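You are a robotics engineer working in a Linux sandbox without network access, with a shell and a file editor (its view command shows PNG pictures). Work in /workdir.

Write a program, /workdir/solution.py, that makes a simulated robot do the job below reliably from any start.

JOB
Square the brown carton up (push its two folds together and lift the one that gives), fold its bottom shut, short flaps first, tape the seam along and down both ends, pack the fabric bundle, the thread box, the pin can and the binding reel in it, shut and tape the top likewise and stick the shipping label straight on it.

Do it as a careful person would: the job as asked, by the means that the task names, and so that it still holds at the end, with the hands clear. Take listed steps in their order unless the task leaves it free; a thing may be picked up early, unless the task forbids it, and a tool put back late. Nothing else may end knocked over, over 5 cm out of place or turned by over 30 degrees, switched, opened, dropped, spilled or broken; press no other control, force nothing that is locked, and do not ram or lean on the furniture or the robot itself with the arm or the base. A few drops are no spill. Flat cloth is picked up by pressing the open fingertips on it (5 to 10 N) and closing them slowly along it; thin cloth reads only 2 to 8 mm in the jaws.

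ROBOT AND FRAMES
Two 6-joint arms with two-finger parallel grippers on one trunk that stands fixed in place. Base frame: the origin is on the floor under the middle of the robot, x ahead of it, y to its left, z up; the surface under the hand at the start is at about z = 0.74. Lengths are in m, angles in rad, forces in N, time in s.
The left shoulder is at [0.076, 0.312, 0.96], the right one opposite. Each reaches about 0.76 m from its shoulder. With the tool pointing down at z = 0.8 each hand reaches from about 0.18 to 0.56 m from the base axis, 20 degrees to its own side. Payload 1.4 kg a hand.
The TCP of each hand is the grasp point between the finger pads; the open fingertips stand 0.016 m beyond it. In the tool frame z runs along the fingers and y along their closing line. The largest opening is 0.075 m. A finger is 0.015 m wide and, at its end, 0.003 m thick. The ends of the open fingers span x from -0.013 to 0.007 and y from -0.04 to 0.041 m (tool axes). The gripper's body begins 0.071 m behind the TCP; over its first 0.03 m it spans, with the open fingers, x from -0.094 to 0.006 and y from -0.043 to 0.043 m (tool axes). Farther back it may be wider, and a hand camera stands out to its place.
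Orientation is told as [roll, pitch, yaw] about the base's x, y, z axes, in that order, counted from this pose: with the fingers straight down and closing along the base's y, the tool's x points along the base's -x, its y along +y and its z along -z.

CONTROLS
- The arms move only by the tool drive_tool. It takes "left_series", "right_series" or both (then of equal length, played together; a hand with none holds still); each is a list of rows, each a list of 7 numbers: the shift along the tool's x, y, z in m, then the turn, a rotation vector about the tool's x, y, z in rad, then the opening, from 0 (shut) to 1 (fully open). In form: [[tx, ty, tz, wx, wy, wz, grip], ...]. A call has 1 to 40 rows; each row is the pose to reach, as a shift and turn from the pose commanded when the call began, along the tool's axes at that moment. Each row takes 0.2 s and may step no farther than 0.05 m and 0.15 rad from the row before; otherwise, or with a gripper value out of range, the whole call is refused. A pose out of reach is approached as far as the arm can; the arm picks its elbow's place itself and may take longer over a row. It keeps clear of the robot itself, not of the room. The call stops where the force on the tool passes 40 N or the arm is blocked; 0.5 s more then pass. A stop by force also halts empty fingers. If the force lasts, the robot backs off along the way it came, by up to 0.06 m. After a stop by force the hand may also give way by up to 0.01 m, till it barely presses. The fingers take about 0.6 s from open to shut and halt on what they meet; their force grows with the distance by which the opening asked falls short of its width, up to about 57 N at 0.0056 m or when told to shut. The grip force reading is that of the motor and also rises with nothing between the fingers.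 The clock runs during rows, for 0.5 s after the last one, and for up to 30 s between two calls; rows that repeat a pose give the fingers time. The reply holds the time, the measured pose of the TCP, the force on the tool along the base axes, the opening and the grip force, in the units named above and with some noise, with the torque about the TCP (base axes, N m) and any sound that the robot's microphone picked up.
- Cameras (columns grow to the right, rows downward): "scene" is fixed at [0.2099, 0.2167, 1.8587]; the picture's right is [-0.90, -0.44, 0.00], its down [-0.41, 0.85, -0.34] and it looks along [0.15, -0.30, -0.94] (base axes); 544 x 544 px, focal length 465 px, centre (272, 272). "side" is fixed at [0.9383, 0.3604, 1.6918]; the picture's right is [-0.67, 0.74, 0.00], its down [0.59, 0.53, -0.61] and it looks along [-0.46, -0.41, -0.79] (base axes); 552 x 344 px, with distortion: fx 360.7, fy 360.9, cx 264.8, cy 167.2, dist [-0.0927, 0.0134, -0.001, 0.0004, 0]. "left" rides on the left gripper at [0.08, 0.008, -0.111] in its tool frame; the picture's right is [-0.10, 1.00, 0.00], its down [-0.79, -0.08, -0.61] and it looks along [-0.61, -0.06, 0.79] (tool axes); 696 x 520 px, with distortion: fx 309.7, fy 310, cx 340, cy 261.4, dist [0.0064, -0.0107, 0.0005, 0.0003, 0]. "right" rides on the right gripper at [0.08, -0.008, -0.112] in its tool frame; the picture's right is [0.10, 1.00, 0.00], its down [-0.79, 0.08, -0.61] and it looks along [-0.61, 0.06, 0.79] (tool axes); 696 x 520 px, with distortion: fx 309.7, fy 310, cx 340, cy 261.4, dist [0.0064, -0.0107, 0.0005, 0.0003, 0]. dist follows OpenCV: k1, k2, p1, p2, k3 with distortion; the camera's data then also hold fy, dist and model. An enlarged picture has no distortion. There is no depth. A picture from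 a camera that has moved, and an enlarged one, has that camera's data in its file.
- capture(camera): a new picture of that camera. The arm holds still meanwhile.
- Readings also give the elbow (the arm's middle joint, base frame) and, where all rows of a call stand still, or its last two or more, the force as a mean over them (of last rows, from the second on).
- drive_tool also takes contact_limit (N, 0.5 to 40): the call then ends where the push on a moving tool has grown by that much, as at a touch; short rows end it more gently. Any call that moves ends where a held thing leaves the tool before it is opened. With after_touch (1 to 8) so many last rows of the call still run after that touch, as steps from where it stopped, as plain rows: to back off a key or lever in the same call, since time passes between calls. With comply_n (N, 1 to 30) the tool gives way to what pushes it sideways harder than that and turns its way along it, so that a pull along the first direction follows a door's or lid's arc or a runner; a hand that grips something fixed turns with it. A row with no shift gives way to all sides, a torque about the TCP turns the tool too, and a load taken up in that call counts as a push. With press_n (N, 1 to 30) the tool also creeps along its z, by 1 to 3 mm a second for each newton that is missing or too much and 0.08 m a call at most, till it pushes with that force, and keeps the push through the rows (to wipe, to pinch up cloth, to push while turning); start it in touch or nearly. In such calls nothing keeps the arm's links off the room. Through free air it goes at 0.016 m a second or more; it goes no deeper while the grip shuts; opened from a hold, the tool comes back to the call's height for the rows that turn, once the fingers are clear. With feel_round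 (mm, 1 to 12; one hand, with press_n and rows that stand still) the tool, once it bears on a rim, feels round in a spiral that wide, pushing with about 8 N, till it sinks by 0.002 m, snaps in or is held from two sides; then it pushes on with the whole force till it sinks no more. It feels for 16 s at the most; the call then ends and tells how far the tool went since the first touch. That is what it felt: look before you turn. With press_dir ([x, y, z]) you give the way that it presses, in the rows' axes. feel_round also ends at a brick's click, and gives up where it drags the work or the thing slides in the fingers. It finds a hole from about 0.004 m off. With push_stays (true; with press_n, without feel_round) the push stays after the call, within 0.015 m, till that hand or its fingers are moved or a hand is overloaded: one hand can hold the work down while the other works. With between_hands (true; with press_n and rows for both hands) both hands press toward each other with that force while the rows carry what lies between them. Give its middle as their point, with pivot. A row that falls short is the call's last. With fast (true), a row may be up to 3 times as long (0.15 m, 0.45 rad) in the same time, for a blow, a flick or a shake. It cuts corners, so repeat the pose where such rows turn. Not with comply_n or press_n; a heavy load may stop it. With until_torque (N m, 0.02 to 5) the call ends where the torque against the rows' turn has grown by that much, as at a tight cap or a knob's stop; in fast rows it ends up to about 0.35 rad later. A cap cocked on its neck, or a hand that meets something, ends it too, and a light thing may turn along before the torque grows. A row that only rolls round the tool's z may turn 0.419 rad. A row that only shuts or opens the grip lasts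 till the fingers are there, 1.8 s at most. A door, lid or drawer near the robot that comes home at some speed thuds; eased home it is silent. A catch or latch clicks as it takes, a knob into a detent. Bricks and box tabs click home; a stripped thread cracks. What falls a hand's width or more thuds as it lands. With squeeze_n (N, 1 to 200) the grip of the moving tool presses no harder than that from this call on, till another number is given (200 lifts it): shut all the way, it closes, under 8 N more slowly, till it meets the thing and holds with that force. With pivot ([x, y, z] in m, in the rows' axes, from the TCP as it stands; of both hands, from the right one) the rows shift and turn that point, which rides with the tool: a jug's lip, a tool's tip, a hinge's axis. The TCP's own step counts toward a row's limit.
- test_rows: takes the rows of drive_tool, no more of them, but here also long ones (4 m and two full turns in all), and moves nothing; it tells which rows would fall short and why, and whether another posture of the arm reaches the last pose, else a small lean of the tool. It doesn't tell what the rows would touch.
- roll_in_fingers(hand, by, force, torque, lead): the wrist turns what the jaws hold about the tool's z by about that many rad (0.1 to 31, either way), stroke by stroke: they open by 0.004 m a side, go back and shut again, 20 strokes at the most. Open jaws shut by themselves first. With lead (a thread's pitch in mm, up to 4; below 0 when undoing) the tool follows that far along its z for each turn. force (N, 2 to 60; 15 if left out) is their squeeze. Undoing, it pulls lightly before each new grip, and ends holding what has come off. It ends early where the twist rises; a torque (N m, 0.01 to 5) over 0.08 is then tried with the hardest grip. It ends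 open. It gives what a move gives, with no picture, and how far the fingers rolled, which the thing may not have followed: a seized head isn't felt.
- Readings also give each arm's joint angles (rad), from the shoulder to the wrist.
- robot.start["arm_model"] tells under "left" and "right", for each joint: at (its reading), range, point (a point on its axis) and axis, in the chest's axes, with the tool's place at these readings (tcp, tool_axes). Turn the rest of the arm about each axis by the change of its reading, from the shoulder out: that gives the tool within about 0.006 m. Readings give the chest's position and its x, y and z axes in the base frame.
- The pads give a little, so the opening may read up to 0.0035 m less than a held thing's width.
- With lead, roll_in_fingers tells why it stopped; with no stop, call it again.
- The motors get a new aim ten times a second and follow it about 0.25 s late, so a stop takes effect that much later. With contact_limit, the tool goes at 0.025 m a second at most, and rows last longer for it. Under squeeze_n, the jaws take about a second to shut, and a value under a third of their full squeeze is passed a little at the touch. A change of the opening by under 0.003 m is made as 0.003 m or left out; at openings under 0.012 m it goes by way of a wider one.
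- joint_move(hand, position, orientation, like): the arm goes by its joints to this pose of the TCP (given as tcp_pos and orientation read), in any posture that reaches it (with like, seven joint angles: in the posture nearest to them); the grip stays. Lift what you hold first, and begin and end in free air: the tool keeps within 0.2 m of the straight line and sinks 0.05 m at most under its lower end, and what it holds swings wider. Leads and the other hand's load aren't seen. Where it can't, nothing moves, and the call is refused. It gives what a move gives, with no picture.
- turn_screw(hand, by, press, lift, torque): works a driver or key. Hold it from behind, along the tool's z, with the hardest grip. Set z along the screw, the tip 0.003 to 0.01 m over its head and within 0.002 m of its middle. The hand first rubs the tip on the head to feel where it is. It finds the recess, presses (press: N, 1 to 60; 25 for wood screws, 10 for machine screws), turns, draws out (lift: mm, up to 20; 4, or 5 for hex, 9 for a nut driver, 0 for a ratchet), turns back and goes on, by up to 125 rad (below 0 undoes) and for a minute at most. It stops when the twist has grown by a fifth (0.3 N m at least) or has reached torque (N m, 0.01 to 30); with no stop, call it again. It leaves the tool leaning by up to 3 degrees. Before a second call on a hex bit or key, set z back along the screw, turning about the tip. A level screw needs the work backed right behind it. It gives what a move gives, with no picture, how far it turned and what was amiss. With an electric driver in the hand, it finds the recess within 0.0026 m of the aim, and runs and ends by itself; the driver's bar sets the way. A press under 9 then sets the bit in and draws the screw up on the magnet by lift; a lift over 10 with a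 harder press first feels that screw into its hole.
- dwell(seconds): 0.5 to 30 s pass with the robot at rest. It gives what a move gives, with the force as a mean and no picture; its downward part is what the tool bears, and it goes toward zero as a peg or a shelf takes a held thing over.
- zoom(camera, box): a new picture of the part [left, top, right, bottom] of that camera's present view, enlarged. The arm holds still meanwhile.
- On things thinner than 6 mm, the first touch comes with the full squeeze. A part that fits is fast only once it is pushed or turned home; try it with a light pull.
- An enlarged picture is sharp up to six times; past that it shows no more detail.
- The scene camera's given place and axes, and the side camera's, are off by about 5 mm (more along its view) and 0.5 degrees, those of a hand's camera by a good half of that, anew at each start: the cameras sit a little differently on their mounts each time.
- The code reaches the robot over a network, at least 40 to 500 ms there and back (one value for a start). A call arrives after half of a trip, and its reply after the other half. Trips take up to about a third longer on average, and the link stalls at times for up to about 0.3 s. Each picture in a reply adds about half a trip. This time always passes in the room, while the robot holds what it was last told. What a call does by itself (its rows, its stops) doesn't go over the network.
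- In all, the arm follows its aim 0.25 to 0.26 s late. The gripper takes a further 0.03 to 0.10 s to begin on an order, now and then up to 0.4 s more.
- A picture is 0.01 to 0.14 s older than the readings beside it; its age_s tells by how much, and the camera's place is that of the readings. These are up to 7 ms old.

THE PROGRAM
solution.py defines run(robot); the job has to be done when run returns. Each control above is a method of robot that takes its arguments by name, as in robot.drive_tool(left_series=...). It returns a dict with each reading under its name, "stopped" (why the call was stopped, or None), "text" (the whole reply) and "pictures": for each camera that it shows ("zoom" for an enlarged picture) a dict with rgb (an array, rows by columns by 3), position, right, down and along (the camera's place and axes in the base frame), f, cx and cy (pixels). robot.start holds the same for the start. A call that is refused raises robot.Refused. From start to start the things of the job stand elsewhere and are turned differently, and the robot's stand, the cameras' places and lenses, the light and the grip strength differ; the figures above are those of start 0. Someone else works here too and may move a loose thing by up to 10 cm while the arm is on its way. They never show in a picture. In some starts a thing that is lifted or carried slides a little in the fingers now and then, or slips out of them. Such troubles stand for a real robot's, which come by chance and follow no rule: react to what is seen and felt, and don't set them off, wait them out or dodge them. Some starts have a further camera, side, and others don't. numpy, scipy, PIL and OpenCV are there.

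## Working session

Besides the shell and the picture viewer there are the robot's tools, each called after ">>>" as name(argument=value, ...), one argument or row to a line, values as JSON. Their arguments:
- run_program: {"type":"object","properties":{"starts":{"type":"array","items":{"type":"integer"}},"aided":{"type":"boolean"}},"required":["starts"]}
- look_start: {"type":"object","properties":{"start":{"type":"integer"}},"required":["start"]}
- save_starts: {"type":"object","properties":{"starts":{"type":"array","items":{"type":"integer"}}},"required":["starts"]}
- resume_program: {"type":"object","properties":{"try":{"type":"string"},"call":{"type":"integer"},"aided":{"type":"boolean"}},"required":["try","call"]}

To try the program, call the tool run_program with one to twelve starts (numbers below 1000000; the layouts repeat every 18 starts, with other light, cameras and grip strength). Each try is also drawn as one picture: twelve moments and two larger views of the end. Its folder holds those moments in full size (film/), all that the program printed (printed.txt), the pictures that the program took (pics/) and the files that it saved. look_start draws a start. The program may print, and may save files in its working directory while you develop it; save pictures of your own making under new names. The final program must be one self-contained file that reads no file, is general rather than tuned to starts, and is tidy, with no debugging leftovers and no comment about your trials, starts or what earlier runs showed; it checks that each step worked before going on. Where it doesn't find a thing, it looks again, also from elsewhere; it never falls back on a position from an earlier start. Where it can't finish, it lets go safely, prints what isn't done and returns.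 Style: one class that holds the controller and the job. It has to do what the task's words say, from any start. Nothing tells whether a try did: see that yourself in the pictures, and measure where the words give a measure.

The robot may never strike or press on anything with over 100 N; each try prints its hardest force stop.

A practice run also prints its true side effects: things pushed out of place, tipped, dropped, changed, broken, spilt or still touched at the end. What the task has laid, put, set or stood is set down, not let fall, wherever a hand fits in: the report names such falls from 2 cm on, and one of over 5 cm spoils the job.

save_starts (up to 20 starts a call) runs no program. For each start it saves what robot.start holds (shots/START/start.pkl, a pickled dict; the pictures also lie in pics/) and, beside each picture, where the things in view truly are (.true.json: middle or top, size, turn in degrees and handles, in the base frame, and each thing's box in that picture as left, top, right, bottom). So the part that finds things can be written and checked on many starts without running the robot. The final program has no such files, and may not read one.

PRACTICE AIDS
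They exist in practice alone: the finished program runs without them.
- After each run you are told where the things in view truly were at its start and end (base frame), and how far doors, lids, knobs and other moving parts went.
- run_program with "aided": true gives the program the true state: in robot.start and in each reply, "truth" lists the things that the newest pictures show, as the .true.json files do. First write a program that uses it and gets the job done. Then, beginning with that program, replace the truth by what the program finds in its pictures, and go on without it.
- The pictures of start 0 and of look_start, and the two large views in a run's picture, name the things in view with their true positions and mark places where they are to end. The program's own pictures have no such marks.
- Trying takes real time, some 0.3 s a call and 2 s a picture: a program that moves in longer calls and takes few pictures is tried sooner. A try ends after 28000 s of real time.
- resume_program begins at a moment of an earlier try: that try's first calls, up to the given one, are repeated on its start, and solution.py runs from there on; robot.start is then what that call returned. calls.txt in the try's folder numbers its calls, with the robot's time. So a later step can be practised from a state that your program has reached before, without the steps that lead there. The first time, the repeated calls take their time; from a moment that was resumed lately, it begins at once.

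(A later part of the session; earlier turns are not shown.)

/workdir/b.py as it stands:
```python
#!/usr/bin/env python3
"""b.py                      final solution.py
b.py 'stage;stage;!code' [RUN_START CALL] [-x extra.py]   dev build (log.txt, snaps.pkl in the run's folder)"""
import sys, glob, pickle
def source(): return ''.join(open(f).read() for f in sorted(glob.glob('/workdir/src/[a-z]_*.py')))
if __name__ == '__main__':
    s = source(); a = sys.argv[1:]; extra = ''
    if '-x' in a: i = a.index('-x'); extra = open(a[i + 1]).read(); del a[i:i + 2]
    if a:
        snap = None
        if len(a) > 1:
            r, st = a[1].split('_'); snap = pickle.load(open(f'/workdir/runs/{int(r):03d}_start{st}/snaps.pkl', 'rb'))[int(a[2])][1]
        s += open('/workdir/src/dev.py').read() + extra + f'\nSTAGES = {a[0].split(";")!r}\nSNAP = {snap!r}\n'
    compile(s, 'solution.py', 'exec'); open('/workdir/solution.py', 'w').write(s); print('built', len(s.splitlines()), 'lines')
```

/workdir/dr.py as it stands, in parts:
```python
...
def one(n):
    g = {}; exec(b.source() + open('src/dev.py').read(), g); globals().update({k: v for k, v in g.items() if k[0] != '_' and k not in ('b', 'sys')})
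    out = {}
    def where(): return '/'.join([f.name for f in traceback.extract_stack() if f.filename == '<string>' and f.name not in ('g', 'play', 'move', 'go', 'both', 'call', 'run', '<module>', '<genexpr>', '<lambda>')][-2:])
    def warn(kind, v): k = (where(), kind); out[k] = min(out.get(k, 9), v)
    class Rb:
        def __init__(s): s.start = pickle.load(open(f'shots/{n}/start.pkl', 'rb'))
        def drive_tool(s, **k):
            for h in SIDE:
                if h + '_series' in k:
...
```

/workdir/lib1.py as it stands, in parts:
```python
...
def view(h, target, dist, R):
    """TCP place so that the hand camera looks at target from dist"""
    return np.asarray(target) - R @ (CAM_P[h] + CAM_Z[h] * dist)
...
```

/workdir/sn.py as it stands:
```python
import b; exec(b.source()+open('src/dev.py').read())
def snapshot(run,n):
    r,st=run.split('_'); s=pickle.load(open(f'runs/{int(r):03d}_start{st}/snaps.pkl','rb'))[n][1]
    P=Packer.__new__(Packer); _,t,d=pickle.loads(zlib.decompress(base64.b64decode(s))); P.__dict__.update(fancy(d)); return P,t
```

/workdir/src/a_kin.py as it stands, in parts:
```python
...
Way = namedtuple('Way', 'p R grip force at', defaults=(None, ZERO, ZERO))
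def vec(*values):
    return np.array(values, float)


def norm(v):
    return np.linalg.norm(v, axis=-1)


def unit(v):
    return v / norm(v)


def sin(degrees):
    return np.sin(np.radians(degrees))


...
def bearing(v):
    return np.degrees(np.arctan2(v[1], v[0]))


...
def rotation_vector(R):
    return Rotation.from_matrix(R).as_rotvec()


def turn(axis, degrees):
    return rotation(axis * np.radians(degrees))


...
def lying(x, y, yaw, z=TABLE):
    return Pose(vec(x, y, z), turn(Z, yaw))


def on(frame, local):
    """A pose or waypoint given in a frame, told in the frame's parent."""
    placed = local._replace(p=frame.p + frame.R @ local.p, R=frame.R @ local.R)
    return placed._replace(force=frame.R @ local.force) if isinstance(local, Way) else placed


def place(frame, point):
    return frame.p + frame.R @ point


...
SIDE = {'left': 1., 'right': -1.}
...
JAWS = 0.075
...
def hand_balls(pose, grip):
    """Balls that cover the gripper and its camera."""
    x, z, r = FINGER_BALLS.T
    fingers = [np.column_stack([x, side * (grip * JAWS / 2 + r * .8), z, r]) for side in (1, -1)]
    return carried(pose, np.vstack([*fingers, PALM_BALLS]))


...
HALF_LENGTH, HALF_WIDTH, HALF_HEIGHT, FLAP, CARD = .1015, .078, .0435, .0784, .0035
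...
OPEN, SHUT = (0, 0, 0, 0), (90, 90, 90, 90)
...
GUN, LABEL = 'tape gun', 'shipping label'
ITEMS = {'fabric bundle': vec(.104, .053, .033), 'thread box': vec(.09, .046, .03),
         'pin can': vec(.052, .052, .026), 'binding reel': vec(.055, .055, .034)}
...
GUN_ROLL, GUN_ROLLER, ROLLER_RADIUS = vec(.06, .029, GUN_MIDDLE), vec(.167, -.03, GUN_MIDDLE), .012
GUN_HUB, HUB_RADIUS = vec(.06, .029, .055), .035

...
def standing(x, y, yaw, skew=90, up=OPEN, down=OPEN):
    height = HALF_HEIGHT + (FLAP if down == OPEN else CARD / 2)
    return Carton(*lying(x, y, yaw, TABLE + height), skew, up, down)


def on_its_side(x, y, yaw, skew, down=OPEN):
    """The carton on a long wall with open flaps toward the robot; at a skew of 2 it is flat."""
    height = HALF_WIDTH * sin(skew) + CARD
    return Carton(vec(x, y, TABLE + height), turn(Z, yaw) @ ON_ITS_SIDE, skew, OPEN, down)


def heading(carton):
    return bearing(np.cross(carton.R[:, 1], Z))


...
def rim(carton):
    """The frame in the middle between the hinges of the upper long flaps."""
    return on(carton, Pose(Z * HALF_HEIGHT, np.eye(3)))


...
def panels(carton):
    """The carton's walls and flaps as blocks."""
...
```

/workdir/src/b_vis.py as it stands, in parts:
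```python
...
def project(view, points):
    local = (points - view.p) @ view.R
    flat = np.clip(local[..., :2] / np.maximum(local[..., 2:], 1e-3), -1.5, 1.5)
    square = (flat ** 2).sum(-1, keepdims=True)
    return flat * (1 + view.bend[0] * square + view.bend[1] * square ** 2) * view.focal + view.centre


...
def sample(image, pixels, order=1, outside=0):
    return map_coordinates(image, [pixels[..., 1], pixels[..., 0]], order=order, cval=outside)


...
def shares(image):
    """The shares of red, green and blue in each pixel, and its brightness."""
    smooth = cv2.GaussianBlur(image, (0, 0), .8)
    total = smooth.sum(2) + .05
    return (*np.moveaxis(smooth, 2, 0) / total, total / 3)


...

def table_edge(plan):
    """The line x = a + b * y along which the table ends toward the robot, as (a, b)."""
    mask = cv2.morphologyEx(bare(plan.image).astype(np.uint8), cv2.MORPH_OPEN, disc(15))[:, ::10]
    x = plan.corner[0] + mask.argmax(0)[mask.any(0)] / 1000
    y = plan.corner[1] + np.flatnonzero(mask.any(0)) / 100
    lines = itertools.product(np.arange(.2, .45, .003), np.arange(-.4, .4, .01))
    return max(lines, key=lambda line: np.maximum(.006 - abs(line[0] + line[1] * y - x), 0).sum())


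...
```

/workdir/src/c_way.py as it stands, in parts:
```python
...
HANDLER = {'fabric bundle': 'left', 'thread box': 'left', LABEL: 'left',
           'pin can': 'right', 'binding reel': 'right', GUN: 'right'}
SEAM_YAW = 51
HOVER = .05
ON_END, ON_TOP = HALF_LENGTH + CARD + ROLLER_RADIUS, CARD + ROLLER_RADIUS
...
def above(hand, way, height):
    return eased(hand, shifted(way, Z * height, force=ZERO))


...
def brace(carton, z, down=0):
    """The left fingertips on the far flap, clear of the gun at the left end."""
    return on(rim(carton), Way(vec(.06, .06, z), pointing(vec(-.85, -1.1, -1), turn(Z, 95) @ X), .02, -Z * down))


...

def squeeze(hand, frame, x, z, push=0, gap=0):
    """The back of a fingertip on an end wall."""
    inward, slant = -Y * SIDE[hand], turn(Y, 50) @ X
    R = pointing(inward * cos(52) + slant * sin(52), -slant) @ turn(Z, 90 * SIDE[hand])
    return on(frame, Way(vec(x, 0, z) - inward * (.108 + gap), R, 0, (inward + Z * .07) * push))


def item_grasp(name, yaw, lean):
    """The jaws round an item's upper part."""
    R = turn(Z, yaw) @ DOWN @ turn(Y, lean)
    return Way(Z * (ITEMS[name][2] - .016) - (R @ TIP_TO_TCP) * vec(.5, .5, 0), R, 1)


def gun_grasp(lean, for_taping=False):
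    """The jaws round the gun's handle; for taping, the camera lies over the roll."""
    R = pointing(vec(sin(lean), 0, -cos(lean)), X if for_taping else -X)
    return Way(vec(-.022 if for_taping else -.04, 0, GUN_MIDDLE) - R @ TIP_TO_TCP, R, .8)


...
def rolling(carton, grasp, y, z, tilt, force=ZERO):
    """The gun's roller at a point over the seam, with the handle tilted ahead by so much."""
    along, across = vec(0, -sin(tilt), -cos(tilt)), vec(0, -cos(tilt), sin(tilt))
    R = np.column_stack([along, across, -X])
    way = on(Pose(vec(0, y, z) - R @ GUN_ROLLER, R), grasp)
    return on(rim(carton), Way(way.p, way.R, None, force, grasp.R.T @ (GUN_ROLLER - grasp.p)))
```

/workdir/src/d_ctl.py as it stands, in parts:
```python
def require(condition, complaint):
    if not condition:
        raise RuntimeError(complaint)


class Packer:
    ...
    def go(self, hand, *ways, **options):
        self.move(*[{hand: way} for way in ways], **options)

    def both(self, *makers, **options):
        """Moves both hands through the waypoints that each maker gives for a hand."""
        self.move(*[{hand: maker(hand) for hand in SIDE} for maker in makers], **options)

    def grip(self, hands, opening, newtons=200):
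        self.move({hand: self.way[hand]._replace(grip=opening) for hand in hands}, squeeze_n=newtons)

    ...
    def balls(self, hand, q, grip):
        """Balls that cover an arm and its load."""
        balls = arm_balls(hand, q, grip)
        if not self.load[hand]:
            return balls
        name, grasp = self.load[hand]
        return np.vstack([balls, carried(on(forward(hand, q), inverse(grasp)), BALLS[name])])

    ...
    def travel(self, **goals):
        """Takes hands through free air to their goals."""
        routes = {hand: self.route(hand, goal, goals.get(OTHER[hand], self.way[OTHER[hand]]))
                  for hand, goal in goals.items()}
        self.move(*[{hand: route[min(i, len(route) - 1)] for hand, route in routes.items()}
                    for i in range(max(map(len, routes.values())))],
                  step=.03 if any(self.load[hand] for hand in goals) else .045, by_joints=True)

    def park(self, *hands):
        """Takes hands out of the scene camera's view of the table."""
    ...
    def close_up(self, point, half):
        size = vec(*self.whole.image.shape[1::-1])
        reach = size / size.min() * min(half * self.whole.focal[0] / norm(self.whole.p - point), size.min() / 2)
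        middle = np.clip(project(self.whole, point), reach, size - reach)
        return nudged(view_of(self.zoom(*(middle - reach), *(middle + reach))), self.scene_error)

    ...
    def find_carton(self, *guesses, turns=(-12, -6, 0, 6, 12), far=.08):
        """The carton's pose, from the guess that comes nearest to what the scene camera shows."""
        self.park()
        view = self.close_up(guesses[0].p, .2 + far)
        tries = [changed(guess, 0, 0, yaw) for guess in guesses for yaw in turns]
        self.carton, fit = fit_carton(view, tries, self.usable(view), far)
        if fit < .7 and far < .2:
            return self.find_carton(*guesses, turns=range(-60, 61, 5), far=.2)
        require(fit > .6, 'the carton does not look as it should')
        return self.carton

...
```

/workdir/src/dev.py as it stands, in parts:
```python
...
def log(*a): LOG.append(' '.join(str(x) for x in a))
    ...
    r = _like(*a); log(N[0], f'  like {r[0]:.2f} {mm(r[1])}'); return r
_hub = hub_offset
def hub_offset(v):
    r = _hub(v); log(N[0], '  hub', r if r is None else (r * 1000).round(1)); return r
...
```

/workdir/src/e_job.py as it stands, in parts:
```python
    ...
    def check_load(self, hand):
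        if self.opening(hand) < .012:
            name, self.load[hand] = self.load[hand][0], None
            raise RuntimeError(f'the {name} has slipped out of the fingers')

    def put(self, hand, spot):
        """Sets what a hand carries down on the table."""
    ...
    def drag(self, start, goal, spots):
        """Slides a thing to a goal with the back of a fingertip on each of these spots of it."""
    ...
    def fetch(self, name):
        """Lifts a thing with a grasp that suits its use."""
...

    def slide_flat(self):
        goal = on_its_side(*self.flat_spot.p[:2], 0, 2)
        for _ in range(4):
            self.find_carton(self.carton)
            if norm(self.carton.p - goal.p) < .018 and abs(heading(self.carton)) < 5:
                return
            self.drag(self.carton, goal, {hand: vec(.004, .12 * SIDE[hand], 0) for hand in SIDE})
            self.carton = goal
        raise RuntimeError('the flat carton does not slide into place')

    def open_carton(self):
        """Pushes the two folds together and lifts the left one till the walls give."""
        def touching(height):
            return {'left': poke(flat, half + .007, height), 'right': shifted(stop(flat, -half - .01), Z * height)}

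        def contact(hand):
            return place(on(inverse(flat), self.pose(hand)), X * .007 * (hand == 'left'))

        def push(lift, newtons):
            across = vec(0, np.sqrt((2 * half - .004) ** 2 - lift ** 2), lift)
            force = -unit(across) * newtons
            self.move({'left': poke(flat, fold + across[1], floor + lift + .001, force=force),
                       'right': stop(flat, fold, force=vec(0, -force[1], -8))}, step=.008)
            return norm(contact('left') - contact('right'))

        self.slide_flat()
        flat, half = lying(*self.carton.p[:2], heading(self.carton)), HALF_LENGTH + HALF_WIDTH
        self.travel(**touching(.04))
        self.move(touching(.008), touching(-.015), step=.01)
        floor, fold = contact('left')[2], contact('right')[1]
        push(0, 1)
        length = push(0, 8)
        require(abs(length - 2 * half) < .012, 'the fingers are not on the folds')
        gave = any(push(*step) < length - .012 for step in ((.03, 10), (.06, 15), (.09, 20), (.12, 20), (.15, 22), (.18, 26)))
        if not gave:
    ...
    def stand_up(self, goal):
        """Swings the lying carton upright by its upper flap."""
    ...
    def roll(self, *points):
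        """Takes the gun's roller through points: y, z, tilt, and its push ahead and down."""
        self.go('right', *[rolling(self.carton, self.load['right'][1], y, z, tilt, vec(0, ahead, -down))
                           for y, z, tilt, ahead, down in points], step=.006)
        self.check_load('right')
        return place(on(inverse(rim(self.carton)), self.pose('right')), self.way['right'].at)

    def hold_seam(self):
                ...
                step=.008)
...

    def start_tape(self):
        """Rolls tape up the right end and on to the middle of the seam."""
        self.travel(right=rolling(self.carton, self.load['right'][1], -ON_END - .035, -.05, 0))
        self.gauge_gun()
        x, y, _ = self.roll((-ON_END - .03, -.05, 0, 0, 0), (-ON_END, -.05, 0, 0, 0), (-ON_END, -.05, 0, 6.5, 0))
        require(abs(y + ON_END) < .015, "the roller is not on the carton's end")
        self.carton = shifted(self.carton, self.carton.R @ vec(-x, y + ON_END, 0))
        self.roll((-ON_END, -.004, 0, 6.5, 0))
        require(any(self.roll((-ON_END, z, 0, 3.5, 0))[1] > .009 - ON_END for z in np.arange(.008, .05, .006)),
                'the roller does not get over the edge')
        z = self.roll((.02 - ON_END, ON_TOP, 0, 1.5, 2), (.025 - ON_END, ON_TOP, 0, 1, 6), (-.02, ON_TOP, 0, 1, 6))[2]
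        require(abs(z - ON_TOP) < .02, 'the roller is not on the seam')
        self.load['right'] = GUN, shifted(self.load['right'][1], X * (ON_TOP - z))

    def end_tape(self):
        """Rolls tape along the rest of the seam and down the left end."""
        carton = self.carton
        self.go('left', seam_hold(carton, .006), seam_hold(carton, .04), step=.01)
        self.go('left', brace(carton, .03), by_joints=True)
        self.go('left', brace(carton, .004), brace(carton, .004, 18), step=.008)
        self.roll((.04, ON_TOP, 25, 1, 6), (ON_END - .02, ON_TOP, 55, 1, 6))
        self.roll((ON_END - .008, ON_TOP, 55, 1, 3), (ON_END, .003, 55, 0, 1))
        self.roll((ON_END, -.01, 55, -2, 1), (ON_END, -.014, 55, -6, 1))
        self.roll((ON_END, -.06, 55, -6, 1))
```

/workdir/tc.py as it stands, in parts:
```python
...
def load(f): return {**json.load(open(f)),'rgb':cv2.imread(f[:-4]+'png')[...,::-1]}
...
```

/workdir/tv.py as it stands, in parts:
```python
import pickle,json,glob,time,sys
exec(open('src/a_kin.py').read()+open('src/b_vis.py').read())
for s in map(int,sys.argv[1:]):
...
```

```bash
cd /workdir && cat > l.py <<'E'
#!/usr/bin/env python3
"""l.py RUN [from] [to]: the log without repeated carton states"""
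import sys,re,glob
a=sys.argv[1:]; lo=int(a[1]) if len(a)>1 else 0; hi=int(a[2]) if len(a)>2 else 9999
r,*st=a[0].split('_')
for f in sorted(glob.glob(f'/workdir/runs/{int(r):03d}_start{st[0] if st else "*"}/log.txt')):
    last=None; n=0
    for l in open(f):
        m=re.match(r'(\d+) |== .* @(\d+)',l); n=int(m[1] or m[2]) if m else n
        if not lo<=n<=hi or re.match(r'\d+ travel( +[lr]\[1[67]\d -?5[34]\d \d+\] e\S+ \S+ \S+ r\d o\S+)+ (C|$)',l): continue
        m=list(re.finditer(r'C\[[^]]*\] y\S+ t\d+ s\d+( [lrfb][bt]-?\d+)*',l))
        if m:
            if m[-1][0]==last: l=l.replace(last,'')
            last=m[-1][0]
        print(re.sub(' +',' ',l.rstrip())[:200])
E
chmod +x l.py; ./l.py 65
```

```text
== fetch(GUN) @150
151 SEEN tape gun [527 -378] y53 true [526 -397 769] y49.0 t0
152 travel r[513 -428 805] e[0 -1 1] r0 o60.0 C[469 -25 862] y51 t90 s88 lb88 rb88 fb41 bb38
153 like 0.66 [-6 -8 0]
154 hub [-2.1 -8.3 -1.5]
155 pick r[507 -434 755] e[0 1 1] r0 o60.0
156 grip r[508 -435 753] e[1 0 0] r0 o21.8
157 hub [-3.6 -3.1 -5.1]
158 pick r[505 -434 801] e[-2 1 -3] r0 o21.8
== gauge_gun @158
159 hub [-3.5 -2.6 -5. ]
== hold_seam @159
160 travel l[429 8 977] e[-1 -1 -3] r1 o75.0
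161 hold_seam l[431 4 907] e[1 -4 -2] r1 o74.3 C[470 -25 862] y51 t90 s89 lb90 rb90 fb90 bb90
== start_tape @161
162 travel r[576 -121 908] e[-9 -7 53] r1 o21.8 C[469 -26 862] y51 t90 s89 lb90 rb90 fb90 bb90
163 travel r[580 -114 854] e[-5 0 -2] r1 o21.8
164 hub [ 0.2 -0.1 1.2]
165 roll r[556 -92 851] e[-2 0 -5] r1 o21.8 C[468 -26 862] y51 t90 s89 lb90 rb90 fb90 bb90 ROLLER [-1 -115 -55]
166 roll r[553 -93 891] e[-4 -3 -10] r2 o21.8 heard: rip, rip ROLLER [-5 -116 -14]
167 roll r[555 -92 910] e[-2 -1 -3] r1 o21.8 heard: rip ROLLER [-3 -116 5]
168 roll r[520 -63 919] e[-37 27 -1] r7 o21.8 ROLLER [-2 -71 13]
169 roll r[474 -27 919] e[-7 3 -2] r1 o21.8 heard: rip, rip, rip ROLLER [-2 -12 13]
== gauge_gun @169
170 hub [ 2.2 -0. 0.3]
== !gun_truth(self) @170
 gun model-true [-4 3 -6] [-6 1 -6]
== !rest(self) @172
173 rest l[430 11 944] e[0 1 -1] r1 o75.0
174 rest l[455 68 935] e[0 1 0] r1 o0.5
175 rest l[455 69 908] e[-1 2 -1] r1 o0.0
176 roll r[459 -14 919] e[-7 4 -2] r1 o21.8 heard: rip ROLLER [-1 8 14]
177 roll r[445 -1 919] e[-4 5 -2] r1 o21.8 heard: rip ROLLER [1 26 14]
178 roll r[430 11 920] e[-4 4 -1] r1 o21.8 heard: rip ROLLER [1 45 14]
179 roll r[416 22 919] e[-2 3 -2] r1 o21.8 heard: rip ROLLER [1 64 14]
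180 roll r[401 36 919] e[-1 4 -1] r1 o21.8 heard: rip, rip ROLLER [2 83 14]
181 roll r[372 49 883] e[-18 6 -38] r5 o21.8 ROLLER [-6 115 -23]
== !gun_truth(self) @182
 gun model-true [2 -1 3] [0 -4 3]
== end @184
```

```bash
cd /workdir; awk '/^def run/,0' e29.py | cut -c1-250; cut -c1-170 runs/058_start5/printed.txt | grep -v "^  *\(left\|right\)" | head -20
```

```text
def run(robot):
    c = Ctl(robot); resume(c,CMD,0); c.grip={'left':0,'right':0}; c.call('capture',camera='scene')
    def SQ(k,x,z,d=0,f=0,al=52,ph=50):
        a=np.radians(al); u=rot(Y,np.radians(ph))@X; R=frame(-SIDE[k]*Y*np.cos(a)+u*np.sin(a),x=-u)@rot(Z,np.pi/2*SIDE[k])
        return WT(k,np.array([x,0,z])+SIDE[k]*Y*(.108+d),R,-SIDE[k]*Y*f+Z*f*.07,0)
    def B(*w,v=.01): c.play({k:c.line(k,[SQ(k,*a) for a in w],v=v,w=.06) for k in SIDE})
    def Q(tag):
        t=c.truth['brown carton']; print(tag,t['centre'],t['yaw'],t['tilt'],*[f"{tip(c,k).round(3)}" for k in SIDE])
    c.play({k:c.jline(k,[SQ(k,.44,.88,.04)]) for k in SIDE}); B((.44,.88,0,0),(.44,.88,0,7)); Q('sq')
    B((.44,.91,0,7),v=.006); Q('up'); B((.44,.945,0,7),v=.004); Q('up'); 
    B((.46,.93,0,7),(.49,.905,0,7),v=.006); Q('dn'); B((.515,.862,0,7),v=.006); Q('dn')
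    B((.515,.862,0,0),(.515,.87,.04)); Q('off'); B((.42,1.0,.12),v=.03)
    h='right'; R0_=frame(yawR(20)@X,y=-Z); Ra=lambda a: rot(Y,np.radians(a))@R0_
    c.call('capture',camera='scene'); g=P(c,'ftf')+[-.012,0,0]; print(g)
    c.jgo(h,(g-Ra(22)[:,2]*.08+[-.0,-.05,.03],Ra(30),.8),(g-Ra(22)[:,2]*.07,Ra(22),.8)); c.go(h,(g,Ra(22)),v=.015); E(c,h); CC(c)
    c.go(h,(None,None,0)); CC(c,'shut'); E(c,h)
    for a,p in ((30,g+[0,0,.03]),(50,[.44,0,.93]),(80,[.5,0,.92]),(92,[.53,0,.90]),(92,[.53,0,.88])):
        c.go(h,(np.array(p),Ra(a)),v=.02); CC(c,a)
    E(c,h); c.go(h,(None,None,.6)); CC(c,'open'); c.go(h,(np.array([.5,-.02,.97]),Ra(70))); CC(c)
    c.save()
sq [0.408, 0.001, 0.863] -89.0 90 [0.434 0.105 0.882] [ 0.436 -0.106  0.883]
up [0.405, 0.001, 0.887] -89.0 98 [0.435 0.105 0.9  ] [ 0.438 -0.105  0.907]
up [0.399, 0.002, 0.934] -90.0 124 [0.434 0.106 0.935] [ 0.439 -0.105  0.941]
dn [0.462, 0.001, 0.935] -91.0 140 [0.498 0.104 0.923] [ 0.5   -0.106  0.923]
dn [0.492, 0.001, 0.904] -92.0 178 [0.511 0.103 0.87 ] [ 0.514 -0.106  0.868]
off [0.493, 0.0, 0.901] -91.0 180 [0.513 0.148 0.86 ] [ 0.515 -0.147  0.864]
[0.398 0.002 0.901]
12  r [ 0.394 -0.     0.9  ] e [-4 -2 -1] r [-0.5  0.5 -0.2] op 0.0601
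12  C [0.493, 0.0, 0.901] -91.0 180 lbf=90 rbf=90 fbf=90 bbf=90 lw=90
13 shut C [0.499, -0.001, 0.902] -92.0 179 lbf=90 rbf=90 ftf=-15 fbf=90 bbf=90 lw=90
13  r [0.398 0.003 0.907] e [0 1 6] r [-0.8 -1.2  0.2] op 0.0028
14 30 C [0.498, 0.002, 0.907] -92.0 164 lbf=90 rbf=90 ftf=-9 fbf=90 bbf=90 lw=90
15 50 C [0.539, 0.002, 0.901] -91.0 149 lbf=90 rbf=90 ftf=-8 fbf=90 bbf=90 lw=90
16 80 C [0.534, 0.009, 0.823] -89.0 104 lbf=90 rbf=90 ftf=2 fbf=90 bbf=90 lw=90
   WARN unreachable right -0.383
   NOTE 17 right hand out of reach, approached as far as the  arm can: row 2 (row 2: the arm can't take that pose from this posture; short by 0.011 m and 0.07 rad)
17 92 C [0.543, 0.008, 0.804] -89.0 97 lbf=90 rbf=90 ftf=4 fbf=90 bbf=90 lw=90
   WARN unreachable right -0.351
18 92 C [0.539, 0.009, 0.786] -89.0 90 lbf=90 rbf=90 ftf=11 fbf=90 bbf=90 lw=90
18  r [0.517 0.003 0.899] e [-13   3  19] r [ 1.  -8.6 -0.4] op 0.0026
```

```bash
cd /workdir && export OMP_NUM_THREADS=1 && python3 - <<'E'
s=open('src/e_job.py').read()
a=s.index("        self.roll((.04, ON_TOP, 25, 1, 6)")
s=s[:a]+'''        self.roll((.04, ON_TOP, 28, .4, 6), (ON_END - .03, ON_TOP, 55, .4, 6))
        self.roll((ON_END - .012, ON_TOP, 55, 0, 2), (ON_END + .002, .003, 55, 0, .5))
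        self.roll((ON_END, -.008, 55, -2, .5), (ON_END, -.012, 55, -6, .5))
        y = self.roll((ON_END, -.06, 55, -6, .5))[1]
        require(abs(y - ON_END) < .015, "the roller is not on the carton's end")

    def cut_tape(self):
        """Tilts the gun till its blade bites, and takes both hands off the carton."""
        self.sounds = ''
        for tilt in (34, 26, 18):
            if 'snap' not in self.sounds:
                self.roll((ON_END + .003, -.062, tilt, -6, .5))
        self.roll((ON_END + .003, -.06, 35, 0, 0), (ON_END + .03, -.055, 40, 0, 0))
        self.go('right', rolling(self.carton, self.load['right'][1], ON_END + .03, .05, 45))
        self.go('left', brace(self.carton, .004), brace(self.carton, .04), step=.01)
        self.carton = self.carton._replace(up=SHUT)
        self.park('left')

    def tape(self):
        self.fetch(GUN)
        self.hold_seam()
        self.start_tape()
        self.end_tape()
        self.cut_tape()
        self.put('right', self.gun_spot)

    def straighten(self):
        """Turns the shut carton back across the bench."""
        goal = standing(*self.bench.p[:2], 0, 90, SHUT, self.carton.down)
        self.slide_carton(goal, {hand: vec(0, .078 * SIDE[hand], HALF_HEIGHT + CARD / 2) for hand in SIDE})

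    def lay_on_side(self):
        """Lifts the carton off centre between two fingertips, so that it swings on to its far wall."""
        def squeezes(x, z, push=0, gap=0):
            return lambda hand: squeeze(hand, frame, x, z, push, gap)

        frame = lying(*self.carton.p[:2], heading(self.carton))
        self.travel(**{hand: squeeze(hand, frame, -.05, .14, gap=.03) for hand in SIDE})
        self.both(squeezes(-.05, .14), squeezes(-.05, .14, 7), step=.01)
        self.both(squeezes(-.05, .205, 7), step=.004)
        self.both(squeezes(-.03, .19, 7), squeezes(0, .165, 7), squeezes(.025, .122, 7), step=.006)
        self.both(squeezes(.025, .125), squeezes(.025, .13, gap=.04), step=.01)
        self.carton = on_its_side(*place(frame, X * .007)[:2], heading(self.carton), 90, SHUT)
        self.find_carton(self.carton)

    def stand_on_bottom(self):
        self.stand_up(standing(*self.bench.p[:2], 0, down=SHUT))
        self.find_carton(self.carton)

    def pack(self, name):
        """Sets an item down in its corner of the carton."""
        hand, (x, y) = HANDLER[name], SLOTS[name]
        self.fetch(name)
        grasp = self.load[hand][1]._replace(grip=None)
        yaw = 90 * SIDE[hand] - bearing(grasp.R[:, 0])
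        ways = [above(hand, on(on(self.carton, lying(x * share, y, yaw, 2 * CARD - HALF_HEIGHT)), grasp), height)
                for share, height in ((0, .185), (0, .12), (.4, .08), (1, .045), (1, 0))]
        self.travel(**{hand: ways[0]})
        self.check_load(hand)
        self.go(hand, *ways[1:], step=.012)
        self.load[hand] = None
        self.grip([hand], (ITEMS[name][1] + .008) / JAWS)
        self.go(hand, *ways[-2::-1])
        self.find_carton(self.carton)
'''
a=s.index("    def slide_flat"); b=s.index("    def open_carton")
s=s[:a]+'''    def slide_carton(self, goal, spots):
        for _ in range(4):
            self.find_carton(self.carton)
            if norm(self.carton.p - goal.p) < .018 and abs(heading(self.carton) - heading(goal)) < 5:
                return
            self.drag(self.carton, goal, spots)
            self.carton = goal
        raise RuntimeError('the carton does not slide into place')

'''+s[b:]
s=s.replace("        self.slide_flat()\n","""        self.slide_carton(on_its_side(*self.flat_spot.p[:2], 0, 2),
                          {hand: vec(.004, .12 * SIDE[hand], 0) for hand in SIDE})
""")
s=s.replace("(.025 - ON_END, ON_TOP, 0, 1, 6), (-.02, ON_TOP, 0, 1, 6)","(.025 - ON_END, ON_TOP, 0, 1, 6), (-.02, ON_TOP, 0, .4, 6)")
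open('src/e_job.py','w').write(s)
s=open('src/c_way.py').read()
s=s.replace("SEAM_YAW = 51","""SLOTS = {'fabric bundle': (.033, .041), 'thread box': (-.033, .041),
         'pin can': (.034, -.052), 'binding reel': (-.034, -.052)}
SEAM_YAW = 51""")
open('src/c_way.py','w').write(s)
E
sed -i 's/vec(.06, .029, .055), .035/vec(.06, .027, .051), .035/' src/a_kin.py
Q=-q python3 dr.py 'make_room;!self.carton=standing(*self.bench.p[:2],51,up=(40,85,40,85));tape;straighten;lay_on_side;stand_on_bottom;!list(map(self.pack,ITEMS));!self.carton=standing(*self.bench.p[:2],51,up=(40,85,40,85),down=SHUT);tape;straighten' 1 15 5 9
cat > t.py <<'E'
import b; exec(b.source())
for bx,by in ((.455,-.02),(.455,-.07),(.43,-.02)):
  c=standing(bx,by,0,down=SHUT)
  for name,(x,y) in SLOTS.items():
    hand=HANDLER[name]; grasp=item_grasp(name,0,12); yaw = 90 * SIDE[hand] - bearing(grasp.R[:, 0]); o=[]
    for share, height in ((0, .185), (0, .12), (.4, .08), (1, .045), (1, 0)):
        w=on(on(c, lying(x * share, y, yaw, 2 * CARD - HALF_HEIGHT)), grasp); e=above(hand,w,height); B=hand_balls(e,ITEMS[name][1]/JAWS)
        def blockgap(balls,blk):
            ax=np.array([unit(v) for v in blk[1:]]); h=norm(blk[1:]); d=abs((balls[:,:3]-blk[0])@ax.T)-h
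            return (norm(np.maximum(d,0))-balls[:,3]).min()
        g=[blockgap(B,k) for k in panels(c)]
        o.append(f'{np.degrees(norm(rotation_vector(e.R@w.R.T))):.0f}deg/{min(g)*1000:.0f}@{np.argmin(g)}')
    print(bx,by,name,*o)
E
python3 t.py
```

```text
1: 529s end_tape/roll arms 0.018; slide_carton/drag arms 0.013; fetch/pick feeder left 0.006
15: 579s relocate/pick feeder left 0.011; pick/grip feeder left 0.011; end_tape/roll arms 0.018; slide_carton/drag arms 0.013
5: 557s end_tape/roll arms 0.018; slide_carton/drag arms 0.013
9: 553s end_tape/roll arms 0.018; slide_carton/drag arms 0.013
0.455 -0.02 fabric bundle 18deg/59@1 12deg/27@1 10deg/21@7 12deg/3@7 10deg/-5@4
0.455 -0.02 thread box 18deg/60@1 12deg/30@1 6deg/10@1 2deg/-7@1 0deg/-5@0
0.455 -0.02 pin can 12deg/56@1 6deg/29@1 4deg/15@7 4deg/-5@7 2deg/-7@6
0.455 -0.02 binding reel 14deg/59@1 6deg/29@1 0deg/10@1 0deg/-10@1 0deg/-10@0
0.455 -0.07 fabric bundle 24deg/58@1 18deg/25@1 18deg/24@1 20deg/10@7 18deg/3@4
0.455 -0.07 thread box 24deg/59@1 18deg/26@1 14deg/4@1 8deg/-11@1 6deg/-10@0
0.455 -0.07 pin can 8deg/57@1 0deg/33@1 0deg/11@7 0deg/-9@7 0deg/-9@6
0.455 -0.07 binding reel 10deg/60@1 0deg/33@1 0deg/10@1 0deg/-10@1 0deg/-10@0
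0.43 -0.02 fabric bundle 16deg/59@1 8deg/29@1 6deg/17@7 6deg/-3@7 6deg/-3@4
0.43 -0.02 thread box 16deg/60@1 8deg/32@1 4deg/11@1 0deg/-5@1 0deg/-5@0
0.43 -0.02 pin can 10deg/57@1 2deg/31@1 0deg/11@7 0deg/-9@7 0deg/-9@6
0.43 -0.02 binding reel 12deg/60@1 4deg/30@1 0deg/10@1 0deg/-10@1 0deg/-10@0
```

```bash
cd /workdir && export OMP_NUM_THREADS=1 && python3 - <<'E'
s=open('src/e_job.py').read()
s=s.replace("{hand: vec(0, .078 * SIDE[hand], HALF_HEIGHT + CARD / 2) for hand in SIDE}","{hand: vec(.05 * side, .078 * side, HALF_HEIGHT + CARD) for hand, side in SIDE.items()}")
a=s.index("        hand, (x, y) = HANDLER[name], SLOTS"); b=s.index("        self.travel(**{hand: ways[0]})\n        self.check_load")
s=s[:a]+'''        hand = HANDLER[name]
        self.fetch(name)
        ways = lowering(self.carton, *self.load[hand])
'''+s[b:]
open('src/e_job.py','w').write(s)
s=open('src/c_way.py').read()
a=s.index("SLOTS = "); b=s.index("SEAM_YAW =")
s=s[:a]+'''# Where each item goes in the carton, and how far the hand leans away from the far wall.
SLOTS = {'fabric bundle': (.04, .039, 16), 'thread box': (-.026, .044, 0),
         'pin can': (.04, -.06, 16), 'binding reel': (-.023, -.046, 0)}
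'''+s[b:]
s=s.replace('''def gun_grasp(''','''def lowering(carton, name, grasp):
    """Waypoints that take an item from over the open flaps down to its slot."""
    hand, (x, y, lean) = HANDLER[name], SLOTS[name]
    way = on(lying(0, y, 90 * SIDE[hand] - bearing(grasp.R[:, 0]), 2 * CARD - HALF_HEIGHT + .025 * sin(lean)), grasp)
    return [above(hand, on(carton, Way(way.p + X * x * share, turn(Y, -lean) @ way.R)), height)
            for share, height in ((0, .18), (0, .12), (.5, .08), (1, .045), (1, .002))]


def gun_grasp(''')
open('src/c_way.py','w').write(s)
E
cat > t.py <<'E'
import b; exec(b.source())
def blockgap(balls,blk):
    ax=np.array([unit(v) for v in blk[1:]]); h=norm(blk[1:]); d=abs((balls[:,:3]-blk[0])@ax.T)-h
    return (norm(np.maximum(d,0))-balls[:,3]).min()
for bx,by in ((.455,-.02),(.455,-.07)):
  c=standing(bx,by,0,down=SHUT)
  for name in SLOTS:
    o=[]
    for e in lowering(c,name,item_grasp(name,0,12)):
        g=[blockgap(hand_balls(e,ITEMS[name][1]/JAWS),k) for k in panels(c)]
        o.append(f'{min(g)*1000:.0f}@{np.argmin(g)}')
    print(bx,by,name,*o,e.R[:,2].round(2))
E
python3 t.py; Q=-q python3 dr.py 'make_room;!self.carton=standing(*self.bench.p[:2],51,up=SHUT);straighten' 1
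python3 b.py "start_tape;end_tape;cut_tape;put('right',self.gun_spot);park;!look(self,'side',(.45,0,.86),.18);straighten;lay_on_side;stand_on_bottom;pack('fabric bundle');pack('thread box');pack('pin can');pack('binding reel')" 65_1 161
```

```text
0.455 -0.02 fabric bundle 58@1 23@1 22@7 2@7 1@4 [ 0.27  0.21 -0.94]
0.455 -0.02 thread box 57@1 31@1 10@1 0@1 -3@4 [-0.    0.21 -0.98]
0.455 -0.02 pin can 51@10 19@1 23@7 3@7 -2@10 [ 0.27 -0.21 -0.94]
0.455 -0.02 binding reel 56@1 29@1 10@1 0@1 0@1 [ 0.   -0.21 -0.98]
0.455 -0.07 fabric bundle 57@1 19@1 24@1 8@7 -5@4 [ 0.37  0.13 -0.92]
0.455 -0.07 thread box 57@1 26@1 6@1 -6@1 -5@4 [ 0.1   0.12 -0.99]
0.455 -0.07 pin can 51@10 19@1 23@7 3@7 -2@10 [ 0.27 -0.21 -0.94]
0.455 -0.07 binding reel 58@1 31@1 12@1 0@1 0@1 [ 0.   -0.21 -0.98]
1: 69s 
built 1679 lines
```

>>> resume_program(
  try="065_start1",
  call=161,
  aided=true,
)

```text
start 1: the program ran to its end; ended at 486 s after 52 calls; force stops 0; side effects: none; picture: runs/066_start1/film.png
truly, at the start (base frame, m): brown carton middle [0.429, 0.179, 0.742], turned -57.0 degrees; fabric bundle middle [0.265, 0.421, 0.756], turned -73.0 degrees; brown carton inside top [0.397, 0.158, 0.821], turned -57.0 degrees; thread box middle [0.398, 0.448, 0.755], turned -110.0 degrees; pin can middle [0.427, -0.296, 0.753], turned -135.0 degrees; binding reel middle [0.397, -0.185, 0.757], turned 115.0 degrees; shipping label middle [0.538, 0.452, 0.815], turned -113.0 degrees; brown carton left wall middle [0.416, 0.199, 0.748], turned to 2.0 degrees (shut 90.0, open 0.0); brown carton left bottom flap middle [0.349, 0.156, 0.748], turned to 0.0 degrees (shut 90.0, open 0.0); brown carton front bottom flap middle [0.359, 0.134, 0.742], turned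 to 0.0 degrees (shut 90.0, open 0.0); brown carton back bottom flap middle [0.443, 0.003, 0.751], turned to 0.0 degrees (shut 90.0, open 0.0); brown carton left top flap middle [0.483, 0.242, 0.748], turned to 0.0 degrees (shut 90.0, open 0.0); brown carton right bottom flap middle [0.459, -0.015, 0.744], turned to -0.0 degrees (shut 90.0, open 0.0); brown carton front top flap middle [0.499, 0.224, 0.742], turned to 0.0 degrees (shut 90.0, open 0.0); brown carton back wall middle [0.513, 0.048, 0.751], turned to 178.0 degrees (shut 90.0, open 0.0); label feeder middle [0.561, 0.441, 0.777], turned -113.0 degrees
truly, at the end (base frame, m): brown carton middle [0.508, -0.027, 0.862], turned -86.0 degrees; fabric bundle middle [0.265, 0.421, 0.756], turned -73.0 degrees; brown carton inside top [0.588, -0.021, 0.9], turned -86.0 degrees; thread box middle [0.398, 0.448, 0.755], turned -110.0 degrees; pin can middle [0.427, -0.296, 0.753], turned -135.0 degrees; binding reel middle [0.4, -0.382, 0.757], turned 115.0 degrees; shipping label middle [0.538, 0.452, 0.815], turned -113.0 degrees; brown carton front bottom flap middle [0.548, -0.024, 0.906], turned to 90.2 degrees (shut 90.0, open 0.0); brown carton left bottom flap middle [0.582, 0.041, 0.902], turned to 89.9 degrees (shut 90.0, open 0.0); brown carton right bottom flap middle [0.593, -0.086, 0.902], turned to 89.9 degrees (shut 90.0, open 0.0); brown carton front top flap middle [0.507, -0.027, 0.779], turned to -1.8 degrees (shut 90.0, open 0.0); brown carton back bottom flap middle [0.628, -0.021, 0.906], turned to 90.2 degrees (shut 90.0, open 0.0); brown carton left wall middle [0.581, 0.08, 0.862], turned to 88.6 degrees (shut 90.0, open 0.0); brown carton right wall middle [0.595, -0.126, 0.862],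 turned to 88.6 degrees (shut 90.0, open 0.0); brown carton back wall middle [0.668, -0.019, 0.862], turned to 91.4 degrees (shut 90.0, open 0.0); brown carton left top flap middle [0.58, 0.081, 0.783], turned to -1.2 degrees (shut 90.0, open 0.0)
truly, parts that move: brown carton left wall turns from 90 (shut) to 0 (open) degrees: 2 at the start, 2 to 88.7 on the way, 88.6 at the end; brown carton left bottom flap turns from 90 (shut) to 0 (open) degrees: 0 at the start, 0 to 90 on the way, 89.9 at the end; brown carton front bottom flap turns from 90 (shut) to 0 (open) degrees: 0 at the start, 0 to 90.3 on the way, 90.2 at the end; brown carton back bottom flap turns from 90 (shut) to 0 (open) degrees: 0 at the start, 0 to 90.3 on the way, 90.2 at the end; brown carton left top flap turns from 90 (shut) to 0 (open) degrees: 0 at the start, -1.2 to 0 on the way, -1.2 at the end; brown carton right bottom flap turns from 90 (shut) to 0 (open) degrees: -0 at the start, -0 to 90 on the way, 89.9 at the end; brown carton front top flap turns from 90 (shut) to 0 (open) degrees: 0 at the start, -4.2 to 0.9 on the way, -1.8 at the end; brown carton back wall turns from 90 (shut) to 0 (open) degrees: 178 at the start, 91.3 to 178 on the way, 91.4 at the end
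FAILED RuntimeError('the jaws have missed a flap')
```

```bash
cd /workdir && ./l.py 66 163; ls runs/066_start1/pics | grep png | tr '\n' ' '
```

```text
163 travel r[577 -120 909] e[-8 -6 53] r1 o21.8 C[469 -26 862] y51 t90 s89 lb90 rb90 fb90 bb90
164 travel r[579 -114 853] e[-7 0 -3] r1 o21.8
165 hub [0.2 1.9 5.4]
166 roll r[556 -94 851] e[-2 -1 -4] r1 o21.8 ROLLER [-2 -117 -54]
167 roll r[554 -95 890] e[-4 -5 -12] r2 o21.8 C[468 -26 862] y51 t90 s89 lb90 rb90 fb90 bb90 heard: rip, rip ROLLER [-6 -117 -16]
168 roll r[550 -82 918] e[-8 9 4] r2 o21.8 heard: rip ROLLER [2 -105 12]
169 roll r[481 -32 916] e[-2 -2 -5] r1 o21.8 heard: rip, rip, rip ROLLER [-2 -20 11]
== end_tape @169
170 end_tape l[431 10 943] e[-1 0 -2] r0 o75.0 C[469 -25 862] y51 t90 s89 lb90 rb90 fb90 bb90
171 end_tape l[456 66 935] e[-1 0 -1] r0 o0.5
172 end_tape l[456 68 908] e[-1 1 -2] r1 o0.0 C[468 -26 862] y51 t90 s89 lb90 rb90 fb90 bb90
173 roll r[418 23 923] e[19 -13 2] r9 o21.8 heard: rip, rip, rip, rip
174 roll r[400 33 924] e[1 -3 3] r1 o21.8 heard: rip ROLLER [-2 84 18]
175 roll r[373 57 905] e[-1 1 -4] r1 o21.8 heard: rip ROLLER [1 120 -1]
176 roll r[377 47 890] e[2 -8 -4] r1 o21.8 heard: rip ROLLER [-5 111 -16]
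177 roll r[376 47 844] e[1 -7 -1] r1 o21.8 heard: rip ROLLER [-5 112 -61]
== cut_tape @177
178 roll r[383 55 856] e[10 -2 13] r3 o21.8 C[469 -26 862] y51 t90 s89 lb90 rb90 fb90 bb90 ROLLER [5 111 -49]
179 roll r[388 62 865] e[15 6 22] r4 o21.8 C[470 -26 862] y51 t90 s89 lb90 rb90 fb90 bb90 heard: snap ROLLER [14 112 -40]
180 roll r[350 71 846] e[-2 -2 -5] r1 o21.8 ROLLER [-3 147 -60]
181 cut_tape r[350 72 950] e[-1 -1 -5] r1 o21.8
182 cut_tape l[456 66 946] e[0 0 0] r1 o0.5
== put('right',self.gun_spot) @183
184 travel r[434 -355 1032] e[-79 72 229] r25 o21.8
185 travel r[512 -426 803] e[-1 1 -1] r0 o21.8
186 put r[513 -427 754] e[0 0 1] r0 o21.8
187 put r[513 -426 753] e[0 1 -1] r0 o21.8
188 grip r[512 -427 751] e[-1 0 -2] r0 o59.8
189 put r[512 -426 800] e[-1 1 -3] r0 o59.8
== park @189
== !look(self,'side',(.45,0,.86),.18) @190
== straighten @192
193 SEEN C[466 -21 862] y51.6 s90.0 up(90, 90, 90, 90) fit 0.90 true 0s
194 travel l[435 70 939] e[-1 3 -2] r1 o0.5 r[495 -109 941] e[-1 0 0] r1 o0.0
195 drag l[502 56 911] e[-3 -2 0] r1 o0.3 r[403 -100 906] e[-2 -2 -5] r1 o0.0 C[462 -32 862] y7 t90 s89 lb90 rb90 fb90 bb90
196 drag l[505 55 939] e[0 -3 -2] r1 o0.5 r[405 -97 940] e[0 1 -1] r0 o0.0 C[460 -31 862] y8 t90 s89 lb90 rb90 fb90 bb90
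198 SEEN C[458 -27 862] y8.6 s90.0 up(90, 90, 90, 90) fit 0.89 true 0s
199 travel l[496 60 940] e[0 2 -1] r0 o0.5 r[419 -110 939] e[-1 2 -2] r0 o0.0
200 drag l[502 61 910] e[-3 3 -1] r1 o0.3 r[404 -101 906] e[-1 -3 -5] r1 o0.0 C[459 -27 862] y3 t90 s89 lb90 rb90 fb90 bb90
201 drag l[507 59 941] e[2 1 0] r0 o0.5 r[406 -98 941] e[1 0 0] r0 o0.0 C[458 -27 862] y3 t90 s89 lb90 rb90 fb90 bb90
203 SEEN C[455 -23 862] y3.6 s90.0 up(90, 90, 90, 90) fit 0.89 true 0s
== lay_on_side @203
204 travel l[397 112 877] e[0 1 -3] r0 o0.5 r[414 -165 881] e[0 -1 1] r0 o0.0
205 lay_on_side l[398 79 881] e[0 -3 1] r1 o0.0 r[411 -131 883] e[-1 3 3] r1 o0.0 C[458 -28 862] y3 t90 s89 lb90 rb90 fb90 bb90
206 lay_on_side l[397 78 945] e[-1 -3 0] r1 o0.0 r[412 -131 946] e[0 3 1] r1 o0.0 C[453 -28 917] y3 t102 s89 lb90 rb90 fb90 bb90
207 lay_on_side l[482 82 880] e[8 -4 18] r3 o0.2 r[495 -127 877] e[8 2 15] r3 o0.0 C[543 -26 862] y3 t90 s89 lb90 rb90 fb90 bb90 ft-4
208 lay_on_side l[470 124 869] e[0 -1 -1] r0 o0.5 r[490 -169 870] e[0 0 0] r0 o0.0 C[540 -26 862] y3 t90 s89 lb90 rb90 fb90 bb90
210 SEEN C[575 -19 822] y4.3 s90.0 up(0, 0, 0, 0) fit 0.90 true 0s
== stand_on_bottom @210
211 travel r[454 -62 913] e[1 1 -1] r0 o52.5
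212 stand_up r[491 -12 895] e[-1 2 -2] r0 o52.5 C[573 -25 862] y6 t90 s89 lb90 rb90 fb90 bb90
213 grip r[494 -10 901] e[3 4 4] r1 o0.0 C[588 -23 862] y4 t90 s89 lb90 rb90 fb90 bb90
FAILED RuntimeError('the jaws have missed a flap')
== failed @213
200_scene.png 203_right.png 233_side.png 234_zoom.png 235_zoom.png 241_zoom.png 246_zoom.png 254_zoom.png 
```

View /workdir/runs/066_start1/pics/234_zoom.png

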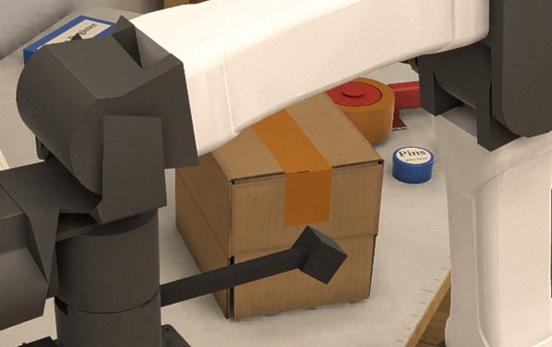

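```bash
cd /workdir && export OMP_NUM_THREADS=1 && python3 - <<'E'
s=open('src/e_job.py').read()
a=s.index("        def squeezes("); b=s.index("    def stand_on_bottom")
s=s[:a]+'''        def squeezes(*place):
            return lambda hand: squeeze(hand, frame, *place)

        upright, frame = self.carton, lying(*self.carton.p[:2], heading(self.carton))
        self.travel(**{hand: squeeze(hand, frame, -.064, .12, 35, 0, .03) for hand in SIDE})
        self.both(squeezes(-.064, .12, 35, 0), squeezes(-.064, .12, 35, 5), step=.01)
        self.both(squeezes(-.05, .2, 65, 5), step=.005)
        self.both(squeezes(-.025, .18, 70, 5), squeezes(.005, .138, 70, 5), step=.006)
        self.both(squeezes(.005, .14, 70, 0), squeezes(.005, .145, 70, 0, .04), step=.01)
        self.carton = on_its_side(*frame.p[:2], heading(upright), 90, SHUT)
        on_side = self.find_carton(self.carton)
        self.find_carton(upright)
        require(taped_share(self.last_seen['carton'], self.carton) < .5, 'the carton has not swung over')
        self.carton = on_side

'''.replace('*place','*where')+s[b:]
s=s.replace('''        self.put('right', self.gun_spot)
''','''        self.put('right', self.gun_spot)
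        self.find_carton(self.carton)
        require(taped_share(self.last_seen['carton'], self.carton) > .9, 'the tape does not cover the seam')
''')
open('src/e_job.py','w').write(s)
s=open('src/c_way.py').read()
s=s.replace("def squeeze(hand, frame, x, z, push=0, gap=0):","def squeeze(hand, frame, x, z, pitch, push, gap=0):").replace("turn(Y, 50) @ X","turn(Y, pitch) @ X").replace("(inward + Z * .07)","(inward + Z * .1)")
open('src/c_way.py','w').write(s)
s=open('src/d_ctl.py').read()
s=s.replace("        view = self.close_up(guesses[0].p, .2 + far)","        view = self.last_seen['carton'] = self.close_up(guesses[0].p, .2 + far)")
open('src/d_ctl.py','w').write(s)
s=open('src/b_vis.py').read()
s=s.replace('''def table_edge(''','''def taped_share(view, carton):
    """How much of the upper seam shows tape, which is less blue than card, on both of its sides."""
    points = np.array([[place(rim(carton), vec(x, y, CARD)) for x in (-.06, -.005, .005, .06)]
                       for y in np.linspace(-.088, .088, 20)])
    blue = sample(shares(view.image)[2], project(view, points))
    return (blue[:, 1:3].max(1) < .85 * np.median(blue[:, ::3])).mean()


def table_edge(''')
open('src/b_vis.py','w').write(s)
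s=open('src/dev.py').read()
s=s.replace("_hub = hub_offset\n","_hub = hub_offset; _tape = taped_share\ndef taped_share(*a):\n    r = _tape(*a); log(N[0], f'  taped {r:.2f}'); return r\n")
open('src/dev.py','w').write(s)
E
Q=-q python3 dr.py 'make_room;!self.carton=standing(*self.bench.p[:2],3,up=SHUT);!self.last_seen["carton"]=self.whole;lay_on_side' 1 15 3
python3 b.py "!taped_share(self.close_up(self.carton.p,.28),self.carton);lay_on_side;stand_on_bottom;pack('fabric bundle');pack('thread box');pack('pin can');pack('binding reel')" 66_1 203
```

```text
1: 67s 
15: 114s relocate/pick feeder left 0.011; pick/grip feeder left 0.011
3: 107s 
built 1694 lines
```

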